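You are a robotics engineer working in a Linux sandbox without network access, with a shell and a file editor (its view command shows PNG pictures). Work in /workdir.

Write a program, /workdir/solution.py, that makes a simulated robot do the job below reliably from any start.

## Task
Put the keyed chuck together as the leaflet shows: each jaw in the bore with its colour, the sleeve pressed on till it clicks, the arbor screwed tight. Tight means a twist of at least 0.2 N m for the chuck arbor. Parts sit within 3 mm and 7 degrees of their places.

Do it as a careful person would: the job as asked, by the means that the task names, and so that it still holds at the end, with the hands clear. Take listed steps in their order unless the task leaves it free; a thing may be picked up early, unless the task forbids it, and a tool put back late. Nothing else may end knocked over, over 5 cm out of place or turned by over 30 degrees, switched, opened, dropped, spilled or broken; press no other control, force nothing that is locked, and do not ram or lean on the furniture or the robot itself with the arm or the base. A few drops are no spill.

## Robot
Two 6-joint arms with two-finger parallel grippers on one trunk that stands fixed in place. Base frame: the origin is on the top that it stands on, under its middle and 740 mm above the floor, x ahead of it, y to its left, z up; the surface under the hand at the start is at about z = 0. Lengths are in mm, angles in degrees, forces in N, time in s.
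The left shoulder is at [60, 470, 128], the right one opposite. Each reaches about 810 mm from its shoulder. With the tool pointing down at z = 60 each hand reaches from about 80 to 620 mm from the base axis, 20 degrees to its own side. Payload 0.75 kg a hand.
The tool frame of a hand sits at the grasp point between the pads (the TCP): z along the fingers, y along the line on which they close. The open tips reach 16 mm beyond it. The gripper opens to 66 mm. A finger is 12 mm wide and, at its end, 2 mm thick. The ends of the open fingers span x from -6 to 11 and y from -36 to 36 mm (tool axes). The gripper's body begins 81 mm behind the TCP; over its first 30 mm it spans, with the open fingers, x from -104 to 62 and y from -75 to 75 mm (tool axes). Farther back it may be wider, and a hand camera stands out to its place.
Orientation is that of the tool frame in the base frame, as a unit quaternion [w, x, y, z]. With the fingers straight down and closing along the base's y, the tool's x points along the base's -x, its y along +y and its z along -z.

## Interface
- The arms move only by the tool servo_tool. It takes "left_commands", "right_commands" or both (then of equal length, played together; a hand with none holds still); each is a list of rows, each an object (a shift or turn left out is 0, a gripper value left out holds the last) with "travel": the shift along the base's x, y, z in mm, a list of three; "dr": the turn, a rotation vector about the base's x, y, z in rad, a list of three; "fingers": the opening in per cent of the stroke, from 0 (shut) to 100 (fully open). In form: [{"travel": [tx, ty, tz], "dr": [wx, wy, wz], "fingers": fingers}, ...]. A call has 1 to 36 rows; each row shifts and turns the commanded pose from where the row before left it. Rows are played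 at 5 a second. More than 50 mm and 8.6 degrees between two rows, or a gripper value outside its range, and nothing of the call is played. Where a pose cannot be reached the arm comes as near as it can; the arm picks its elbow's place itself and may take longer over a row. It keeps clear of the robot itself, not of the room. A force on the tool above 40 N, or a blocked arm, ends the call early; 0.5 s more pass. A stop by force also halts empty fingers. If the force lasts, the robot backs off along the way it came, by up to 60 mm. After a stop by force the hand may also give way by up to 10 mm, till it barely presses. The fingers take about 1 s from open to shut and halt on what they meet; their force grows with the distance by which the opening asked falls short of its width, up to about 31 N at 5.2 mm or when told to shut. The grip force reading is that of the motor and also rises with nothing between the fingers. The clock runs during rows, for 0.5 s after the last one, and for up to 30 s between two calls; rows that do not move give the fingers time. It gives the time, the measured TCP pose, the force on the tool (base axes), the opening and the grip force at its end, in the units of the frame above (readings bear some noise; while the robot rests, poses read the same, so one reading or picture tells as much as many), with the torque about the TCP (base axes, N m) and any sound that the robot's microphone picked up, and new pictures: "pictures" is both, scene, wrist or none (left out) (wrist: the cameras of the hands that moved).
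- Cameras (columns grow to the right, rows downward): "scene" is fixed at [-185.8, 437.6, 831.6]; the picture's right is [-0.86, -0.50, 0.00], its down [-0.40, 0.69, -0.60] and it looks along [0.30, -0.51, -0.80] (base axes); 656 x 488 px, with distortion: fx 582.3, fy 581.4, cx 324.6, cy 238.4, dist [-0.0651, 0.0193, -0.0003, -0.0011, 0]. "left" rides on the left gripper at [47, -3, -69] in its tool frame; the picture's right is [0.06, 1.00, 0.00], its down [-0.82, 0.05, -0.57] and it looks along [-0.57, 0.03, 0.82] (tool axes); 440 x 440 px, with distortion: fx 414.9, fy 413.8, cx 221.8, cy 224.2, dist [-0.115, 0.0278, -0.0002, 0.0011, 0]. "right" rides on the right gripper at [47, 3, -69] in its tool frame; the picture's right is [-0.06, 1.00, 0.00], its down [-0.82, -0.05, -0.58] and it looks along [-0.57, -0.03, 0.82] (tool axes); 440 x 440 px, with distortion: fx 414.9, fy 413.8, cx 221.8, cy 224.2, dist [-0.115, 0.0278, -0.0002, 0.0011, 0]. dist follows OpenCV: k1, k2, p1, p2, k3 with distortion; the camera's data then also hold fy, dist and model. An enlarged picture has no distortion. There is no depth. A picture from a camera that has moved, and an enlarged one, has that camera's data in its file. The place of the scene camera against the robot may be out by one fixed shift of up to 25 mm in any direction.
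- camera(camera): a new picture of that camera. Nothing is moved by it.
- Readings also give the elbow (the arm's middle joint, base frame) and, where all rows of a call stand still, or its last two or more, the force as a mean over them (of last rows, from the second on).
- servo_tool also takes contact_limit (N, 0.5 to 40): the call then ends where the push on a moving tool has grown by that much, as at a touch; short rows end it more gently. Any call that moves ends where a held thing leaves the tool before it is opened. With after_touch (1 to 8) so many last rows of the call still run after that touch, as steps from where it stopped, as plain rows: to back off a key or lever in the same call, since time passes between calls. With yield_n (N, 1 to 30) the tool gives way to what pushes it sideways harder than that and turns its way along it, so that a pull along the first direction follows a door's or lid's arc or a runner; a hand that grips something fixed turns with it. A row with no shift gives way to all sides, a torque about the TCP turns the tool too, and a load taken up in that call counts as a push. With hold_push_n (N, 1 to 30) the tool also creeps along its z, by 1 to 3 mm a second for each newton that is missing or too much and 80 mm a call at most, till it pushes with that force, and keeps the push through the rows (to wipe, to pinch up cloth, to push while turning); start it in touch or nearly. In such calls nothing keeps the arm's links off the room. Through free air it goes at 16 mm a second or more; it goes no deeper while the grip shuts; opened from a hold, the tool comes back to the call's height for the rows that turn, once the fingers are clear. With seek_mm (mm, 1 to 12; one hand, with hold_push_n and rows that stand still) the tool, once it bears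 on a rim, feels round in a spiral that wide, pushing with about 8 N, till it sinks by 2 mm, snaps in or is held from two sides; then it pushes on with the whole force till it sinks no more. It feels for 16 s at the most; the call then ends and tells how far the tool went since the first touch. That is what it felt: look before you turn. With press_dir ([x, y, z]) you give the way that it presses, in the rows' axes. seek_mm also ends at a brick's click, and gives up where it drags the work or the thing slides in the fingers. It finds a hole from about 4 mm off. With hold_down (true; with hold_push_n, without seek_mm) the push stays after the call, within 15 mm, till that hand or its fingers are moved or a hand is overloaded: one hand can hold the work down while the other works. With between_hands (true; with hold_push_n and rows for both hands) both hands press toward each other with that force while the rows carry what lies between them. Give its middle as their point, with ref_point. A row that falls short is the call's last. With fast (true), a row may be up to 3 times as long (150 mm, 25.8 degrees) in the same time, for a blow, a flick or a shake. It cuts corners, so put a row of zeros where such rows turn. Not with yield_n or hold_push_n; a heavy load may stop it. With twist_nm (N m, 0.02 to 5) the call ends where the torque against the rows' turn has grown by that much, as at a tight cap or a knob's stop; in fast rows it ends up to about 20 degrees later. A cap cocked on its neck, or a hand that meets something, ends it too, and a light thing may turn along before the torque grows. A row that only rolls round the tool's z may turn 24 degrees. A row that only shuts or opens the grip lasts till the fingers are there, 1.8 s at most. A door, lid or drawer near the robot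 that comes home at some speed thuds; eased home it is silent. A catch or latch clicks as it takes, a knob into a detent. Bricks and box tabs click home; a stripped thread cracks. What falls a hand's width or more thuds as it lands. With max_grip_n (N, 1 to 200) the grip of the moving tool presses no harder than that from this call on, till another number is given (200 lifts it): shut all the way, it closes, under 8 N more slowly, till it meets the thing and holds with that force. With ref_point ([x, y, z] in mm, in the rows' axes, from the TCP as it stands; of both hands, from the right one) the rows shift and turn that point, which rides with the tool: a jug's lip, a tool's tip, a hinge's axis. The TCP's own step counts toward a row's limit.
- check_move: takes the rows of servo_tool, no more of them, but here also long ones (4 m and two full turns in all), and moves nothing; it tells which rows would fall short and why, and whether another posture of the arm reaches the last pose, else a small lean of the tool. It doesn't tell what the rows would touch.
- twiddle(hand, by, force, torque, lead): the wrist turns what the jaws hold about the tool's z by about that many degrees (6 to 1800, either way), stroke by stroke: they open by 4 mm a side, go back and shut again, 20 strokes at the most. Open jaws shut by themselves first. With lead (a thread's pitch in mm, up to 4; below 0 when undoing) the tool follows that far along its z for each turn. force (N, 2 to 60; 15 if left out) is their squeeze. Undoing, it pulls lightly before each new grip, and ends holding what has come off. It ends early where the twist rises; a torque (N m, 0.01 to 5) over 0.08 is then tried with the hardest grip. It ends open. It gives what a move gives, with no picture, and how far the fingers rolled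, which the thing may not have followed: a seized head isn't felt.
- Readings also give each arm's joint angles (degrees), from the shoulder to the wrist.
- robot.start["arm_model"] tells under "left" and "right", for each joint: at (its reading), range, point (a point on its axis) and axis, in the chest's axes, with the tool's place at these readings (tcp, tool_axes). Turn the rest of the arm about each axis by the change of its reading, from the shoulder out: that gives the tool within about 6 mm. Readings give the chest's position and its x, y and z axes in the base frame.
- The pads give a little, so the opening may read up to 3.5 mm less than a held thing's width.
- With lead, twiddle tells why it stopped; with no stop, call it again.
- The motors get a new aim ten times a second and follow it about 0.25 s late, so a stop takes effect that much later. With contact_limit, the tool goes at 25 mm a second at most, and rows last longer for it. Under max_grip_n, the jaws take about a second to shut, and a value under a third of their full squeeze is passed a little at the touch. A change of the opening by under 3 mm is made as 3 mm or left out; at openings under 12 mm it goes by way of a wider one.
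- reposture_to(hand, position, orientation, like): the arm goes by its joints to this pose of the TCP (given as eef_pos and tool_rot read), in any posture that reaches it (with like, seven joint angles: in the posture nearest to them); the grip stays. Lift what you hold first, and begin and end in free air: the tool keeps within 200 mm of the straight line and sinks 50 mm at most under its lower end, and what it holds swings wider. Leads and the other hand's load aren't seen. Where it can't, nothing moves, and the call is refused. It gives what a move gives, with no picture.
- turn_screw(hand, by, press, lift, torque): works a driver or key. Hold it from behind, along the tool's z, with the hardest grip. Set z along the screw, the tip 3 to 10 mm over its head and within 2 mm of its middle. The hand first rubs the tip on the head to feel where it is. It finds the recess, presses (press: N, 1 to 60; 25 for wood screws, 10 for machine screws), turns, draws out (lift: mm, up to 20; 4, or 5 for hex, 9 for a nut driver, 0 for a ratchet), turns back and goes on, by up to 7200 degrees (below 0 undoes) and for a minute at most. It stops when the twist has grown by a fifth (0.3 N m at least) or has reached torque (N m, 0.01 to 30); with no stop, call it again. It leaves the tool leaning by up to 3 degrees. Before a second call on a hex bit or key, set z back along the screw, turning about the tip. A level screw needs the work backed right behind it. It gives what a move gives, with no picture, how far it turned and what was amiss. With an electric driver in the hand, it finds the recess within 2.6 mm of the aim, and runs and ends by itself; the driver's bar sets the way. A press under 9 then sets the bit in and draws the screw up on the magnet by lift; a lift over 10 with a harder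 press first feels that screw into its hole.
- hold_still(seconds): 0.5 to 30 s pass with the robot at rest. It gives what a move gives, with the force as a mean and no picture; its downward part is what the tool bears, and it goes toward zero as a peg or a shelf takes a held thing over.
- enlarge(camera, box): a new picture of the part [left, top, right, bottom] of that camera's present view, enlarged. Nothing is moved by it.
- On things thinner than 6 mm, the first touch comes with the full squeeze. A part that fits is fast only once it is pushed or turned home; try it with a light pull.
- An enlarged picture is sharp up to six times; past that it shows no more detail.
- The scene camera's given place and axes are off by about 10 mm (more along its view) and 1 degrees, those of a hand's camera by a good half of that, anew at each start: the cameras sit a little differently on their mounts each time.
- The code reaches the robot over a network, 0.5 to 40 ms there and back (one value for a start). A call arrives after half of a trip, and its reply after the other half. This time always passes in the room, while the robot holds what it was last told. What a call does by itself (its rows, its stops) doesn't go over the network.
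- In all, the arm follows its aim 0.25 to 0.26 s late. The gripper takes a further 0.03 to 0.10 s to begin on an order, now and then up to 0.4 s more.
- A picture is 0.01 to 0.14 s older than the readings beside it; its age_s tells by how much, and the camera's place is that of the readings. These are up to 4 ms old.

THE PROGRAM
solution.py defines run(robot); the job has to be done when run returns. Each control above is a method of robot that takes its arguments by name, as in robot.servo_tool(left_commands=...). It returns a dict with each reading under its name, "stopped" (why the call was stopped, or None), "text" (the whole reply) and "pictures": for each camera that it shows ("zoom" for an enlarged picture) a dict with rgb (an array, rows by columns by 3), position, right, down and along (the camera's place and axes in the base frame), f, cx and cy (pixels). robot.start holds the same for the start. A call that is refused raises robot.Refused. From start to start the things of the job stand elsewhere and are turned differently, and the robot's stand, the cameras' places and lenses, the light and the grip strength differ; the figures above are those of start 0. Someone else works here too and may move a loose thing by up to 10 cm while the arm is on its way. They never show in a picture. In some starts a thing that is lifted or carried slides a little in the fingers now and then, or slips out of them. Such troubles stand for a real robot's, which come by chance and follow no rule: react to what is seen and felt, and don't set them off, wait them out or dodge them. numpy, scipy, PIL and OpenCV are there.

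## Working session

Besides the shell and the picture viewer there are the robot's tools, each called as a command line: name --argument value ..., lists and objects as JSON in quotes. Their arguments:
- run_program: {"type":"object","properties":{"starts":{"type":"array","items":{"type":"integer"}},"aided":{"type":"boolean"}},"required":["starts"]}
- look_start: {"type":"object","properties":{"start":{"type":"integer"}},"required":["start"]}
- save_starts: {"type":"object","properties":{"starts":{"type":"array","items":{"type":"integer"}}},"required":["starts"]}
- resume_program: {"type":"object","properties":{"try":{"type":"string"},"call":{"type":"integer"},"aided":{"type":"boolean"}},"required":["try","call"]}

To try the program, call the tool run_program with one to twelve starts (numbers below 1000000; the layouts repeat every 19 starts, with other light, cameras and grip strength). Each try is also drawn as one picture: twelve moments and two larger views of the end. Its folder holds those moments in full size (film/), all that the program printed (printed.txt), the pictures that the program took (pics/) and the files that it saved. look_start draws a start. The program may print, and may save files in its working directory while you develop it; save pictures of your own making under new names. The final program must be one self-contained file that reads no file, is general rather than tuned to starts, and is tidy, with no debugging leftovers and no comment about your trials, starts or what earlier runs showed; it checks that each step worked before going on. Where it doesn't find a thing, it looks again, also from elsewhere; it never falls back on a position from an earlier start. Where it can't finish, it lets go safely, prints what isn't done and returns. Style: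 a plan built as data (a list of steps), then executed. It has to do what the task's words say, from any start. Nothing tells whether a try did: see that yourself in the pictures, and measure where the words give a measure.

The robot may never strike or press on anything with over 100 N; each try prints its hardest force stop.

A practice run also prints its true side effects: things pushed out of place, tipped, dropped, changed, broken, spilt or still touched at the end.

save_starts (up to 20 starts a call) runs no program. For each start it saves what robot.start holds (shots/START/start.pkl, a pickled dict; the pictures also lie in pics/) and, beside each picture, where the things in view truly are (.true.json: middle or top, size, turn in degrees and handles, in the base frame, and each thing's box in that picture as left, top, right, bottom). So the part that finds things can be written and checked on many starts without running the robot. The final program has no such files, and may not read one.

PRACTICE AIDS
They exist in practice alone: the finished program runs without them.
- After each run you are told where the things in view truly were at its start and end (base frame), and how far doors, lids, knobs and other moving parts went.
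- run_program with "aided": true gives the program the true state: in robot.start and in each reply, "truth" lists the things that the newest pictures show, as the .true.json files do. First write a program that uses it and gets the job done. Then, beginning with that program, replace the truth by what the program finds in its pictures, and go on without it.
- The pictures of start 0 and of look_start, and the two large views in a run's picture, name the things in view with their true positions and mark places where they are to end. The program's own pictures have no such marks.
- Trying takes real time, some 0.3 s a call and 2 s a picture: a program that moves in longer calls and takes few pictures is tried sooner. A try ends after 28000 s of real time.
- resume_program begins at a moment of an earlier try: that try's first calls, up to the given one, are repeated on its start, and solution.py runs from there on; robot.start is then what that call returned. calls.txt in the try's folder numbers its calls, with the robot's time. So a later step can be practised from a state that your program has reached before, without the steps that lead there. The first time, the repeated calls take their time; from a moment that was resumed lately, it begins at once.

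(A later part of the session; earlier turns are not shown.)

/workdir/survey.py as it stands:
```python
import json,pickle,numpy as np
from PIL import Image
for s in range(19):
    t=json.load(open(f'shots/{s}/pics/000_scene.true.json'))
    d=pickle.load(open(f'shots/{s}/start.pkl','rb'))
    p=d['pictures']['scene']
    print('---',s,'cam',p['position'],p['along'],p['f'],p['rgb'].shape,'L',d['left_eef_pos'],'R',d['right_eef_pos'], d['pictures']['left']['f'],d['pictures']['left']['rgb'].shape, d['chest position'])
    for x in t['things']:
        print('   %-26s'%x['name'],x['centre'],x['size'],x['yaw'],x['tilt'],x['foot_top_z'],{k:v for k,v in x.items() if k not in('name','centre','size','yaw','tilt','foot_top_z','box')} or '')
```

run_program --starts '[0,12]' --aided true

```text
start 0: the program ran to its end; ended at 201 s after 208 calls; force stops 0; side effects: none; picture: runs/011_start0/film.png
truly, at the start (base frame, mm): chuck body on its stand middle [135.0, 22.0, 50.0], turned 128.0 degrees; red chuck jaw middle [205.0, 283.0, 36.0], turned -95.0 degrees; yellow chuck jaw middle [200.0, 228.0, 36.0], turned -95.0 degrees; blue chuck jaw middle [194.0, 173.0, 36.0], turned -95.0 degrees; split nut half middle [52.0, 167.0, 14.0], turned 13.0 degrees; split nut half middle [223.0, 325.0, 11.0], turned 131.0 degrees; back ring middle [87.0, -223.0, 20.0], turned -89.0 degrees; knurled sleeve middle [47.0, -125.0, 28.0], turned -100.0 degrees; chuck arbor middle [184.0, -288.0, 16.0], turned -89.0 degrees; chuck leaflet middle [388.0, 28.0, 133.0], turned -94.0 degrees; jaw board middle [155.0, 232.0, 16.0], turned -95.0 degrees; sleeve board middle [126.0, -175.0, 13.0], turned -89.0 degrees
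truly, at the end (base frame, mm): chuck body on its stand middle [135.0, 22.0, 50.0], turned 128.0 degrees; red chuck jaw middle [205.0, 283.0, 36.0], turned -95.0 degrees; yellow chuck jaw middle [200.0, 228.0, 36.0], turned -95.0 degrees; blue chuck jaw middle [194.0, 173.0, 36.0], turned -95.0 degrees; split nut half middle [52.0, 167.0, 14.0], turned 13.0 degrees; split nut half middle [223.0, 325.0, 11.0], turned 131.0 degrees; back ring middle [87.0, -223.0, 20.0], turned -89.0 degrees; knurled sleeve middle [47.0, -125.0, 28.0], turned -100.0 degrees; chuck arbor middle [184.0, -288.0, 16.0], turned -89.0 degrees; jaw board middle [155.0, 232.0, 16.0], turned -95.0 degrees; sleeve board middle [126.0, -175.0, 13.0], turned -89.0 degrees; chuck leaflet middle [388.0, 28.0, 133.0], turned -94.0 degrees

start 12: the program ran to its end; ended at 203 s after 208 calls; force stops 0; side effects: none; picture: runs/011_start12/film.png
truly, at the start (base frame, mm): chuck body on its stand middle [188.0, 10.0, 50.0], turned -9.0 degrees; red chuck jaw middle [210.0, 253.0, 36.0], turned -83.0 degrees; yellow chuck jaw middle [217.0, 198.0, 36.0], turned -83.0 degrees; blue chuck jaw middle [223.0, 143.0, 36.0], turned -83.0 degrees; split nut half middle [98.0, 167.0, 14.0], turned -23.0 degrees; split nut half middle [131.0, 289.0, 11.0], turned 112.0 degrees; back ring middle [116.0, -224.0, 20.0], turned -92.0 degrees; knurled sleeve middle [175.0, -118.0, 28.0], turned 173.0 degrees; chuck arbor middle [216.0, -288.0, 14.0], turned -97.0 degrees; chuck leaflet middle [401.0, -13.0, 133.0], turned -92.0 degrees; jaw board middle [172.0, 193.0, 16.0], turned -83.0 degrees; sleeve board middle [158.0, -178.0, 13.0], turned -92.0 degrees
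truly, at the end (base frame, mm): chuck body on its stand middle [188.0, 10.0, 50.0], turned -9.0 degrees; red chuck jaw middle [210.0, 253.0, 36.0], turned -83.0 degrees; yellow chuck jaw middle [217.0, 198.0, 36.0], turned -83.0 degrees; blue chuck jaw middle [223.0, 143.0, 36.0], turned -83.0 degrees; split nut half middle [98.0, 167.0, 14.0], turned -23.0 degrees; split nut half middle [131.0, 289.0, 11.0], turned 112.0 degrees; back ring middle [116.0, -224.0, 20.0], turned -92.0 degrees; knurled sleeve middle [175.0, -118.0, 28.0], turned 173.0 degrees; chuck arbor middle [216.0, -288.0, 14.0], turned -97.0 degrees; jaw board middle [172.0, 193.0, 16.0], turned -83.0 degrees; sleeve board middle [158.0, -178.0, 13.0], turned -92.0 degrees; chuck leaflet middle [401.0, -13.0, 133.0], turned -92.0 degrees
```

```bash
cd /workdir; sed -i 's/^N=25/N=4/' solution.py
```

```text
(no output)
```

```bash
cd /workdir && ls && cat solution.py && cat dev.py && wc -l *.py
```

```text
__pycache__
dev.py
geo1.py
geo2.py
geo3.py
geo4.py
geo5.py
geo6.py
mont.py
pics
runs
shots
solution.py
start0
survey.py
tmp
import sys; sys.path.insert(0,'/workdir')
from dev import *
def run(robot):
    d=Dev(robot); rng=np.random.default_rng(int(abs(robot.start['left_eef_pos'][0])*10))
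    c=np.array(d.truth('body')[0]['centre']); c[2]=55
    pickle.dump(robot.start['truth'],open('truth.pkl','wb'))
    for h,sg in(('left',1),('right',-1)):
        d.go(h,[230,sg*300,270],ori(),step=45)
    for h,sg in(('left',1),('right',-1)):
        R=ori(0,35)
        for i,y in enumerate((310,170,30)):
            d.go(h,[110 if i<2 else 150,sg*y,260],R,hold=2,step=45);d.snap(h,f'{h}_s{i}')
        k=0
        while k<N:
            R=ori(-sg*rng.uniform(-40,200),rng.uniform(0,40),rng.uniform(-60,60));p=d.look(h,c+rng.uniform(-20,20,3),R,rng.uniform(170,260))
            if not ok(h,p,R) or p[2]<135 or p[0]>c[0]+90 or (p+R@[-104,0,-110])[2]<180: continue
            w=Rot.from_matrix(R@d.cmd[h][1].T).magnitude()
            if w>1.5 or not all(ok(h,d.cmd[h][0]*(1-s)+p*s,Rot.from_rotvec(s*Rot.from_matrix(R@d.cmd[h][1].T).as_rotvec()).as_matrix()@d.cmd[h][1]) for s in(.25,.5,.75)): continue
            d.go(h,p,R,hold=2,step=45);d.snap(h,f'{h}_b{k:02d}');k+=1
            if N>10 and k%5==0:
                for j,e in enumerate(([8,8,8],[8,-8,20],[-8,8,-8])):
                    d.go(h,p+e,R,hold=0);d.go(h,p,R,hold=2);d.snap(h,f'{h}_b{k-1:02d}r{j}')
        d.go(h,[230,sg*200,250],ori(-sg*60,10),step=45)
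        d.go(h,[230,sg*300,270],ori(),step=45)
N=4
import numpy as np, re, pickle
from PIL import Image
from scipy.spatial.transform import Rotation as Rot
def Rq(q): return Rot.from_quat([q[1],q[2],q[3],q[0]]).as_matrix()
DOWN=np.diag([-1.,1,-1])
def Rx(a): return Rot.from_euler('x',a,degrees=True).as_matrix()
def Ry(a): return Rot.from_euler('y',a,degrees=True).as_matrix()
def Rz(a): return Rot.from_euler('z',a,degrees=True).as_matrix()
def ori(yaw=0,tilt=0,az=0):
    "tool down with yaw, then wrist leaned by tilt toward azimuth az"
    return Rz(az)@Ry(tilt)@Rz(-az)@Rz(yaw)@DOWN
CAMP=np.array([47,0,-69.]); CAMA=np.array([-0.57,0,0.82])
class Dev:
    def __init__(s,robot):
        s.robot=robot; s.r=robot.start; s.f=open('out.txt','w')
        s.cmd={h:(np.array(s.r[h+'_eef_pos']),Rq(s.r[h+'_tool_rot'])) for h in('left','right')}
        s.shots=[]
    def log(s,*a): print(*a,file=s.f,flush=True)
    def pose(s,h): return np.array(s.r[h+'_eef_pos']),Rq(s.r[h+'_tool_rot'])
    def extra(s): return [l[:200] for l in s.r['text'].split('\n') if not re.match('(left_|right_|chest|clock|right joints|left joints)',l)]
    def show(s,h,tag=''):
        r=s.r;p,R=s.pose(h)
        e=np.degrees(Rot.from_matrix(R@s.cmd[h][1].T).as_rotvec())
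        s.log(tag,'t',r['clock'],'p',p,'err',np.round(p-s.cmd[h][0],1),np.round(e,1),'F',r[h+'_contact_force'],'w',r[h+'_width'],r[h+'_grip_force'],'q1',r[h+'_joint angles'][0],r['stopped'] or '',s.extra() or '')
    def go(s,h,p,R=None,step=30,pics='none',hold=1,tag='',fingers=None,**kw):
        p0,R0=s.cmd[h]; R=R0 if R is None else R
        d=np.array(p,float)-p0; w=Rot.from_matrix(R@R0.T).as_rotvec()
        n=int(max(1,np.ceil(np.linalg.norm(d)/step),np.ceil(np.degrees(np.linalg.norm(w))/8)))
        rows=[{'travel':list(d/n),'dr':list(w/n)} for i in range(n)]+[{'travel':[0,0,0]} for i in range(hold)]
        if fingers is not None: rows[0]['fingers']=fingers
        s.r=s.robot.servo_tool(**{h+'_commands':rows},pictures=pics,**kw)
        s.cmd[h]=(np.array(p,float),R); s.show(h,tag)
        if s.r['stopped'] or 'out of reach' in s.r['text']: s.cmd[h]=s.pose(h)
        return s.r
    def grip(s,h,f,**kw):
        s.r=s.robot.servo_tool(**{h+'_commands':[{'fingers':f}]},pictures='none',**kw); s.show(h,f'grip{f}')
    def look(s,h,target,R,dist):
        "put the camera at dist from target"
        return np.array(target)-R@(CAMP+CAMA*dist)
    def snap(s,cam,name,box=None):
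        r=s.robot.camera(camera=cam) if box is None else s.robot.enlarge(camera=cam,box=box)
        p=r['pictures'][cam if box is None else 'zoom']
        Image.fromarray(p['rgb']).save(name+'.png')
        pickle.dump({'pic':p,'r':{k:v for k,v in s.r.items() if k!='pictures'},'truth':r.get('truth'),'cam':cam},open(name+'.pkl','wb'))
        return p
    def truth(s,name):
        return [t for t in s.robot.start['truth'] if name in t['name']]
def ik(h,p,R):
    s=1 if h=='right' else -1
    w=np.array(p)-199.7*R[:,2]-[60,-470*s,128]
    az=np.degrees(np.arctan2(w[1],w[0]));r=np.hypot(w[0],w[1]);L=np.linalg.norm(w)
    ca=(305.94**2+L*L-300**2)/(2*305.94*L);cb=(300**2+L*L-305.94**2)/(2*300*L)
    if max(abs(ca),abs(cb))>1: return None
    e=np.degrees(np.arctan2(r,w[2]));q2=e-np.degrees(np.arccos(ca))-11.31;f=e+np.degrees(np.arccos(cb))
    M=(Rz(az)@Ry(f)).T@R;a,b,c=Rot.from_matrix(M).as_euler('ZYZ',degrees=True)
    if abs(a)>90: a,b,c=a-180*np.sign(a),-b,c-180*np.sign(c)
    return np.array([s*az,q2,f-q2,s*a,b,s*c])
def ok(h,p,R):
    q=ik(h,p,R)
    return q is not None and q[0]<74.5 and 5<q[2]<150 and -100<q[4]<122 and abs(q[5])<170
   60 dev.py
   24 geo1.py
   82 geo2.py
   44 geo3.py
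   59 geo4.py
   40 geo5.py
    9 geo6.py
    8 mont.py
   25 solution.py
    9 survey.py
  360 total
```

```bash
cd /workdir && cat geo1.py geo2.py && python survey.py | head -80
```

```text
import pickle,numpy as np,cv2
from scipy.optimize import least_squares
from scipy.spatial.transform import Rotation as Rot
D='runs/008_start17/'
def load(n): return pickle.load(open(D+n+'.pkl','rb'))
def cam(p): return np.array([p['right'],p['down'],p['along']]).T,np.array(p['position'])
def proj(p,X):
    x=X[:,:2]/X[:,2:]
    if 'dist' in p:
        k1,k2,p1,p2,_=p['dist'];r2=(x**2).sum(1,keepdims=True);a,b=x[:,:1],x[:,1:]
        x=x*(1+k1*r2+k2*r2**2)+np.hstack([2*p1*a*b+p2*(r2+2*a*a),p1*(r2+2*b*b)+2*p2*a*b])
    return x*[p['f'],p.get('fy',p['f'])]+[p['cx'],p['cy']]
if __name__=='__main__':
  for i in range(6):
    for z in ('','z'):
        p=load(f'b{i}{z}')['pic']
        if z: print({k:v for k,v in p.items() if k in('f','fy','cx','cy')})
        hsv=cv2.cvtColor(p['rgb'],cv2.COLOR_RGB2HSV)
        H,S,V=[hsv[...,k].astype(int) for k in range(3)]
        out=[]
        for c,m in (('r',((H<8)|(H>170))&(S>80)),('y',(H>22)&(H<36)&(S>80)),('b',(H>100)&(H<120)&(S>80))):
            n,lab,st,ce=cv2.connectedComponentsWithStats((m&(V>50)).astype(np.uint8))
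            out+=[(c,np.round(ce[k],1).tolist(),int(st[k,4])) for k in range(1,n) if st[k,4]>(150 if z else 40) and (z or abs(ce[k]-220).max()<110)]
        print(i,z,out)
# shape calibration tool (dev only): joint fit of lathe parameters and per-view poses
import pickle,numpy as np,cv2
from scipy.optimize import least_squares
from scipy.spatial.transform import Rotation as Rot
from geo1 import proj,cam
def T_(R=np.eye(3),t=(0,0,0)):
    T=np.eye(4);T[:3,:3]=R;T[:3,3]=t;return T
def ex(v): return T_(Rot.from_rotvec(v[:3]).as_matrix(),v[3:6])
def ap(T,P): return P@T[:3,:3].T+T[:3,3]
def Rz(a): return Rot.from_euler('z',a,degrees=True).as_matrix()
def circle(r,z,n=60,c=(0,0),a0=0,a1=360):
    a=np.radians(np.linspace(a0,a1,n,endpoint=False)+(a1-a0)/n/2)
    return np.c_[c[0]+r*np.cos(a),c[1]+r*np.sin(a),np.full(n,z)],np.c_[-np.sin(a),np.cos(a),0*a]
def line(a,b,n=20):
    a,b=np.array(a,float),np.array(b,float);s=(np.arange(n)+.5)[:,None]/n
    return a+s*(b-a),np.tile((b-a)/np.linalg.norm(b-a),(n,1))
def sil(r0,z0,r1,z1,eye,n=10):
    k=(r1-r0)/(z1-z0);rho=np.hypot(*eye[:2]);c=np.clip((r0+k*(eye[2]-z0))/rho,-1,1);a=np.arctan2(eye[1],eye[0]);o=[]
    for s in(1,-1):
        u=a+s*np.arccos(c);o.append(line([r0*np.cos(u),r0*np.sin(u),z0],[r1*np.cos(u),r1*np.sin(u),z1],n))
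    return np.vstack([x[0] for x in o]),np.vstack([x[1] for x in o])
def lathe_inside(prof):
    prof=np.array(prof,float);z0=prof[:,1].min()-1
    m=np.zeros((int((prof[:,1].max()-z0+1)*10),int(prof[:,0].max()*20+40)),np.uint8);w=m.shape[1]//2
    for s in(1,-1): cv2.fillPoly(m,[np.int32(np.c_[w+s*prof[:,0]*10,(prof[:,1]-z0)*10].round())],1)
    m=cv2.erode(m,np.ones((5,5),np.uint8))
    def f(P):
        r=np.clip((np.hypot(P[...,0],P[...,1])*10).astype(int)+w,0,m.shape[1]-1);z=np.clip(((P[...,2]-z0)*10).astype(int),0,m.shape[0]-1)
        return m[z,r]>0
    return f
def visible(P,eye,ins):
    d=eye-P;d/=np.linalg.norm(d,axis=1,keepdims=True)
    Q=P[:,None]+d[:,None]*np.r_[np.arange(.3,5,.2),np.arange(5,110,.7)][None,:,None]
    v=np.ones(len(P),bool)
    for f in ins: v&=~f(Q).any(1)
    return v
def search(p,uv,n,rng,thr=.03):
    if 'L' not in p: p['L']=cv2.GaussianBlur(np.log(p['rgb'].astype(np.float32)+25),(0,0),.7)
    s=np.arange(-rng-1,rng+1.01,.5);t=np.c_[-n[:,1],n[:,0]];I=0
    for k in(-2,-1,0,1,2):
        Q=(uv[:,None]+n[:,None]*s[None,:,None]+k*t[:,None]).astype(np.float32)
        I=I+cv2.remap(p['L'],Q[...,0],Q[...,1],cv2.INTER_LINEAR,borderMode=cv2.BORDER_REPLICATE)/5
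    g=np.linalg.norm(I[:,2:]-I[:,:-2],axis=2);s=s[1:-1]
    pk=(g[:,1:-1]>=g[:,2:])&(g[:,1:-1]>=g[:,:-2]);w=np.sqrt(g[:,1:-1])*pk*np.exp(-(s[1:-1]/rng)**2*1.5)
    j=w.argmax(1)+1;i=np.arange(len(j));a,b,c=g[i,j-1],g[i,j],g[i,j+1]
    return s[j]+.25*(a-c)/np.minimum(a-2*b+c,-1e-6).clip(None,-1e-6),(b>thr)&(w.max(1)>0)
def calibrate(groups,Ts,model,par,free,sched=(8,5,3,2,2),prior=None,masks=None):
    "groups: list of lists of pics sharing one camera pose; Ts: object->camera"
    Ts=[T.copy() for T in Ts];par=dict(par)
    for rng in sched:
        obs=[]
        for gi,(g,T) in enumerate(zip(groups,Ts)):
            eye=np.linalg.inv(T)[:3,3];els,ins=model(par,eye)
            P=np.vstack([e[0] for e in els]);Dn=np.vstack([e[1] for e in els]);v=visible(P,eye,ins)
            for p in g:
                uv=proj(p,ap(T,P));t=proj(p,ap(T,P+.01*Dn))-uv;t/=np.linalg.norm(t,axis=1,keepdims=True)+1e-12;n=np.c_[-t[:,1],t[:,0]]
                H,W=p['rgb'].shape[:2];ok=v&(uv>4).all(1)&(uv<[W-4,H-4]).all(1)
                d,good=search(p,uv,n,max(2,rng*min(1,p['f']/1000)));ok&=good
                obs.append((gi,p,ok,(uv+n*d[:,None])[ok],n[ok]))
        def res(x):
            q=dict(par);q.update(zip(free,x[:len(free)]));out=[];cache={}
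            for gi,p,ok,uv,n in obs:
                if gi not in cache:
                    T=Ts[gi]@ex(x[len(free)+6*gi:][:6]);els,_=model(q,np.linalg.inv(Ts[gi])[:3,3],False)
                    cache[gi]=ap(T,np.vstack([e[0] for e in els]))
                out.append(((proj(p,cache[gi][ok])-uv)*n).sum(1))
            out.append(x[len(free):]*np.tile([1,1,1,.01,.01,.01],len(Ts)));out.append(.1*(x[:len(free)]-[par[k] for k in free]))
            return np.concatenate(out)
        r=least_squares(res,np.r_[[par[k] for k in free],np.zeros(6*len(Ts))],loss='cauchy',f_scale=rng/4,max_nfev=12,x_scale='jac')
        par.update(zip(free,r.x));Ts=[T@ex(r.x[len(free)+6*i:][:6]) for i,T in enumerate(Ts)]
    print({k:round(float(par[k]),2) for k in free},'med',np.median(abs(r.fun)).round(2))
    return par,Ts
def overlay(p,T,model,par,sc=2):
    eye=np.linalg.inv(T)[:3,3];els,ins=model(par,eye);P=np.vstack([e[0] for e in els]);v=visible(P,eye,ins)
    im=cv2.resize(p['rgb'],None,fx=sc,fy=sc,interpolation=cv2.INTER_CUBIC)
    for u in (proj(p,ap(T,P[v]))+.5)*sc-.5: cv2.circle(im,tuple(np.int32(u*16)),16,(0,255,0),-1,cv2.LINE_AA,4)
    return im
def sheet(ims,cols,fn):
    h=max(i.shape[0] for i in ims);w=max(i.shape[1] for i in ims)
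    W=np.zeros((h*((len(ims)+cols-1)//cols),w*cols,3),np.uint8)
    for i,m in enumerate(ims): W[i//cols*h:,i%cols*w:][:m.shape[0],:m.shape[1]]=m
    cv2.imwrite(fn,W[...,::-1])
--- 0 cam [-185.8  437.6  831.6] [ 0.3003 -0.5145 -0.8032] 582.3 (488, 656, 3) L [324.4, 138.2, 224.5] R [306.7, -174.5, 281.0] 414.9 (440, 440, 3) [0.0, -0.0, 128.0]
   chuck body on its stand    [135.0, 22.0, 50.0] [110.0, 100.0, 100.0] 128.0 0 [0.0, 101.0] 
   red chuck jaw              [205.0, 283.0, 36.0] [9.0, 9.0, 54.0] -95.0 0 [9.0, 63.0] 
   yellow chuck jaw           [200.0, 228.0, 36.0] [9.0, 9.0, 54.0] -95.0 0 [9.0, 63.0] 
   blue chuck jaw             [194.0, 173.0, 36.0] [9.0, 9.0, 54.0] -95.0 0 [9.0, 63.0] 
   split nut half             [52.0, 167.0, 14.0] [24.0, 49.0, 10.0] 13.0 0 [9.0, 19.0] 
   split nut half             [223.0, 325.0, 11.0] [24.0, 49.0, 10.0] 131.0 19 [-2.0, 25.0] 
   back ring                  [87.0, -223.0, 20.0] [32.0, 32.0, 5.0] -89.0 0 [17.0, 22.0] 
   knurled sleeve             [47.0, -125.0, 28.0] [55.0, 55.0, 39.0] -100.0 0 [9.0, 48.0] 
   chuck arbor                [184.0, -288.0, 16.0] [25.0, 25.0, 66.0] -89.0 108 [-8.0, 39.0] 
   chuck leaflet              [388.0, 28.0, 133.0] [420.0, 193.0, 265.0] -94.0 0 [0.0, 265.0] 
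   jaw board                  [155.0, 232.0, 16.0] [190.0, 190.0, 31.0] -95.0 0 [0.0, 31.0] 
   sleeve board               [126.0, -175.0, 13.0] [190.0, 190.0, 25.0] -89.0 0 [0.0, 25.0] 
--- 1 cam [-378.2  504.6  595.7] [ 0.5526 -0.6161 -0.5613] 579.0 (488, 656, 3) L [340.4, 91.8, 251.1] R [319.6, -149.5, 225.0] 414.9 (440, 440, 3) [-0.0, 0.1, 128.1]
   chuck body on its stand    [128.0, 9.0, 50.0] [110.0, 100.0, 100.0] 64.0 0 [0.0, 101.0] 
   red chuck jaw              [205.0, 335.0, 36.0] [9.0, 9.0, 54.0] -81.0 0 [9.0, 63.0] 
   yellow chuck jaw           [214.0, 281.0, 36.0] [9.0, 9.0, 54.0] -81.0 0 [9.0, 63.0] 
   blue chuck jaw             [222.0, 226.0, 36.0] [9.0, 9.0, 54.0] -81.0 0 [9.0, 63.0] 
   split nut half             [80.0, 243.0, 12.0] [24.0, 49.0, 10.0] -108.0 17 [0.0, 24.0] 
   split nut half             [172.0, 225.0, 14.0] [24.0, 49.0, 10.0] -96.0 0 [9.0, 19.0] 
   back ring                  [89.0, -253.0, 20.0] [32.0, 32.0, 5.0] -78.0 0 [17.0, 22.0] 
   knurled sleeve             [157.0, -119.0, 28.0] [55.0, 55.0, 39.0] -142.0 0 [9.0, 48.0] 
   chuck arbor                [126.0, -314.0, 13.0] [25.0, 25.0, 66.0] -12.0 90 [0.0, 25.0] 
   chuck leaflet              [412.0, 15.0, 133.0] [420.0, 193.0, 265.0] -88.0 0 [0.0, 265.0] 
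   sleeve board               [119.0, -198.0, 13.0] [190.0, 190.0, 25.0] -78.0 0 [0.0, 25.0] 
   jaw board                  [169.0, 274.0, 16.0] [190.0, 190.0, 31.0] -81.0 0 [0.0, 31.0] 
--- 2 cam [-510.5  890.8 1318.8] [ 0.3632 -0.5557 -0.7478] 626.2 (488, 656, 3) L [307.2, 175.1, 276.9] R [336.0, -105.5, 224.2] 414.9 (440, 440, 3) [0.1, -0.1, 128.0]
   chuck body on its stand    [194.0, 22.0, 50.0] [110.0, 100.0, 100.0] 153.0 0 [0.0, 101.0] 
   red chuck jaw              [186.0, 313.0, 36.0] [9.0, 9.0, 54.0] -74.0 0 [9.0, 63.0] 
   yellow chuck jaw           [202.0, 260.0, 36.0] [9.0, 9.0, 54.0] -74.0 0 [9.0, 63.0] 
   blue chuck jaw             [217.0, 207.0, 36.0] [9.0, 9.0, 54.0] -74.0 0 [9.0, 63.0] 
   split nut half             [60.0, 306.0, 14.0] [24.0, 49.0, 10.0] 83.0 0 [9.0, 19.0] 
   split nut half             [138.0, 164.0, 14.0] [24.0, 49.0, 10.0] 107.0 0 [9.0, 19.0] 
   back ring                  [137.0, -263.0, 20.0] [32.0, 32.0, 5.0] -81.0 0 [17.0, 22.0] 
   knurled sleeve             [179.0, -155.0, 28.0] [55.0, 55.0, 39.0] 9.0 0 [9.0, 48.0] 
   chuck arbor                [2.0, -210.0, 13.0] [25.0, 25.0, 66.0] 121.0 90 [0.0, 25.0] 
   chuck leaflet              [406.0, -45.0, 133.0] [420.0, 193.0, 265.0] -86.0 0 [0.0, 265.0] 
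   sleeve board               [170.0, -209.0, 13.0] [190.0, 190.0, 25.0] -81.0 0 [0.0, 25.0] 
   jaw board                  [159.0, 248.0, 16.0] [190.0, 190.0, 31.0] -74.0 0 [0.0, 31.0] 
--- 3 cam [-429.5  512.9  579.6] [ 0.5684 -0.6164 -0.5449] 619.1 (488, 656, 3) L [328.4, 127.9, 224.1] R [311.9, -164.8, 225.4] 414.9 (440, 440, 3) [-0.1, 0.1, 127.9]
   chuck body on its stand    [129.0, 21.0, 50.0] [110.0, 100.0, 100.0] 116.0 0 [0.0, 101.0] 
   red chuck jaw              [169.0, 286.0, 36.0] [9.0, 9.0, 54.0] -106.0 0 [9.0, 63.0] 
   yellow chuck jaw           [154.0, 233.0, 36.0] [9.0, 9.0, 54.0] -106.0 0 [9.0, 63.0] 
   blue chuck jaw             [139.0, 180.0, 36.0] [9.0, 9.0, 54.0] -106.0 0 [9.0, 63.0] 
   split nut half             [38.0, 264.0, 14.0] [24.0, 49.0, 10.0] -25.0 0 [9.0, 19.0] 
   split nut half             [99.0, 194.0, 14.0] [24.0, 49.0, 10.0] -30.0 0 [9.0, 19.0] 
   back ring                  [77.0, -243.0, 20.0] [32.0, 32.0, 5.0] -102.0 0 [17.0, 22.0] 
   knurled sleeve             [69.0, -167.0, 28.0] [55.0, 55.0, 39.0] 163.0 0 [9.0, 48.0] 
   chuck arbor                [74.0, -325.0, 12.0] [25.0, 25.0, 66.0] -131.0 101 [-7.0, 30.0] 
   chuck leaflet              [367.0, 51.0, 133.0] [420.0, 193.0, 265.0] -95.0 0 [0.0, 265.0] 
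   sleeve board               [126.0, -204.0, 13.0] [190.0, 190.0, 25.0] -102.0 0 [0.0, 25.0] 
   jaw board                  [111.0, 246.0, 16.0] [190.0, 190.0, 31.0] -106.0 0 [0.0, 31.0] 
--- 4 cam [-483.7  595.3  959. ] [ 0.4805 -0.5499 -0.6831] 626.2 (488, 656, 3) L [330.2, 123.0, 224.6] R [367.3, -197.7, 224.5] 414.9 (440, 440, 3) [0.1, 0.1, 128.2]
   chuck body on its stand    [160.0, 9.0, 50.0] [110.0, 100.0, 100.0] 68.0 0 [0.0, 101.0] 
   red chuck jaw              [212.0, 291.0, 36.0] [9.0, 9.0, 54.0] -85.0 0 [9.0, 63.0] 
   yellow chuck jaw           [217.0, 236.0, 36.0] [9.0, 9.0, 54.0] -85.0 0 [9.0, 63.0] 
   blue chuck jaw             [222.0, 182.0, 36.0] [9.0, 9.0, 54.0] -85.0 0 [9.0, 63.0] 
   split nut half             [164.0, 212.0, 14.0] [24.0, 49.0, 10.0] -177.0 0 [9.0, 19.0] 
   split nut half             [106.0, 147.0, 14.0] [24.0, 49.0, 10.0] -112.0 0 [9.0, 19.0] 
   back ring                  [37.0, -238.0, 20.0] [32.0, 32.0, 5.0] -97.0 0 [17.0, 22.0] 
   knurled sleeve             [133.0, -141.0, 28.0] [55.0, 55.0, 39.0] -87.0 0 [9.0, 48.0] 
   chuck arbor                [55.0, -311.0, 14.0] [25.0, 25.0, 66.0] -103.0 87 [-1.0, 28.0] 
   chuck leaflet              [415.0, 40.0, 133.0] [420.0, 193.0, 265.0] -94.0 0 [0.0, 265.0] 
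   jaw board                  [172.0, 232.0, 16.0] [190.0, 190.0, 31.0] -85.0 0 [0.0, 31.0] 
   sleeve board               [83.0, -195.0, 13.0] [190.0, 190.0, 25.0] -97.0 0 [0.0, 25.0] 
--- 5 cam [-379.1  623.  1025.2] [ 0.3832 -0.5452 -0.7456] 626.2 (488, 656, 3) L [315.9, 157.5, 281.8] R [340.7, -91.0, 223.7] 414.9 (440, 440, 3) [0.1, 0.0, 128.2]
   chuck body on its stand    [179.0, 36.0, 50.0] [110.0, 100.0, 100.0] -169.0 0 [0.0, 101.0] 
   red chuck jaw              [163.0, 293.0, 36.0] [9.0, 9.0, 54.0] -80.0 0 [9.0, 63.0] 
   yellow chuck jaw           [173.0, 238.0, 36.0] [9.0, 9.0, 54.0] -80.0 0 [9.0, 63.0] 
   blue chuck jaw             [183.0, 184.0, 36.0] [9.0, 9.0, 54.0] -80.0 0 [9.0, 63.0] 
   split nut half             [100.0, 214.0, 14.0] [24.0, 49.0, 10.0] -124.0 0 [9.0, 19.0] 
   split nut half             [173.0, 138.0, 13.0] [24.0, 49.0, 10.0] 66.0 21 [0.0, 26.0] 
   back ring                  [106.0, -245.0, 20.0] [32.0, 32.0, 5.0] -70.0 0 [17.0, 22.0] 
   knurled sleeve             [139.0, -112.0, 28.0] [55.0, 55.0, 39.0] -44.0 0 [9.0, 48.0] 
   chuck arbor                [210.0, -178.0, 39.0] [25.0, 25.0, 66.0] 103.0 31 [4.0, 75.0] 
   chuck leaflet              [405.0, -8.0, 133.0] [420.0, 193.0, 265.0] -79.0 0 [0.0, 265.0] 
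   sleeve board               [127.0, -186.0, 13.0] [190.0, 190.0, 25.0] -70.0 0 [0.0, 25.0] 
   jaw board                  [129.0, 230.0, 16.0] [190.0, 190.0, 31.0] -80.0 0 [0.0, 31.0] 
--- 6 cam [-322.3  545.9  610.9] [ 0.4486 -0.6623 -0.6001] 593.1 (488, 656, 3) L [287.6, 20.3, 222.1] R [334.5, -249.8, 225.0] 414.9 (440, 440, 3) [-0.1, 0.1, 127.9]
   chuck body on its stand    [132.0, 1.0, 50.0] [110.0, 100.0, 100.0] -102.0 0 [0.0, 101.0] Traceback (most recent call last):
  File "/workdir/survey.py", line 7, in <module>
    print('---',s,'cam',p['position'],p['along'],p['f'],p['rgb'].shape,'L',d['left_eef_pos'],'R',d['right_eef_pos'], d['pictures']['left']['f'],d['pictures']['left']['rgb'].shape, d['chest position'])
    ~~~~~^^^^^^^^^^^^^^^^^^^^^^^^^^^^^^^^^^^^^^^^^^^^^^^^^^^^^^^^^^^^^^^^^^^^^^^^^^^^^^^^^^^^^^^^^^^^^^^^^^^^^^^^^^^^^^^^^^^^^^^^^^^^^^^^^^^^^^^^^^^^^^^^^^^^^^^^^^^^^^^^^^^^^^^^^^^^^^^^^^^^^^^^^^^^^^^
BrokenPipeError: [Errno 32] Broken pipe
```

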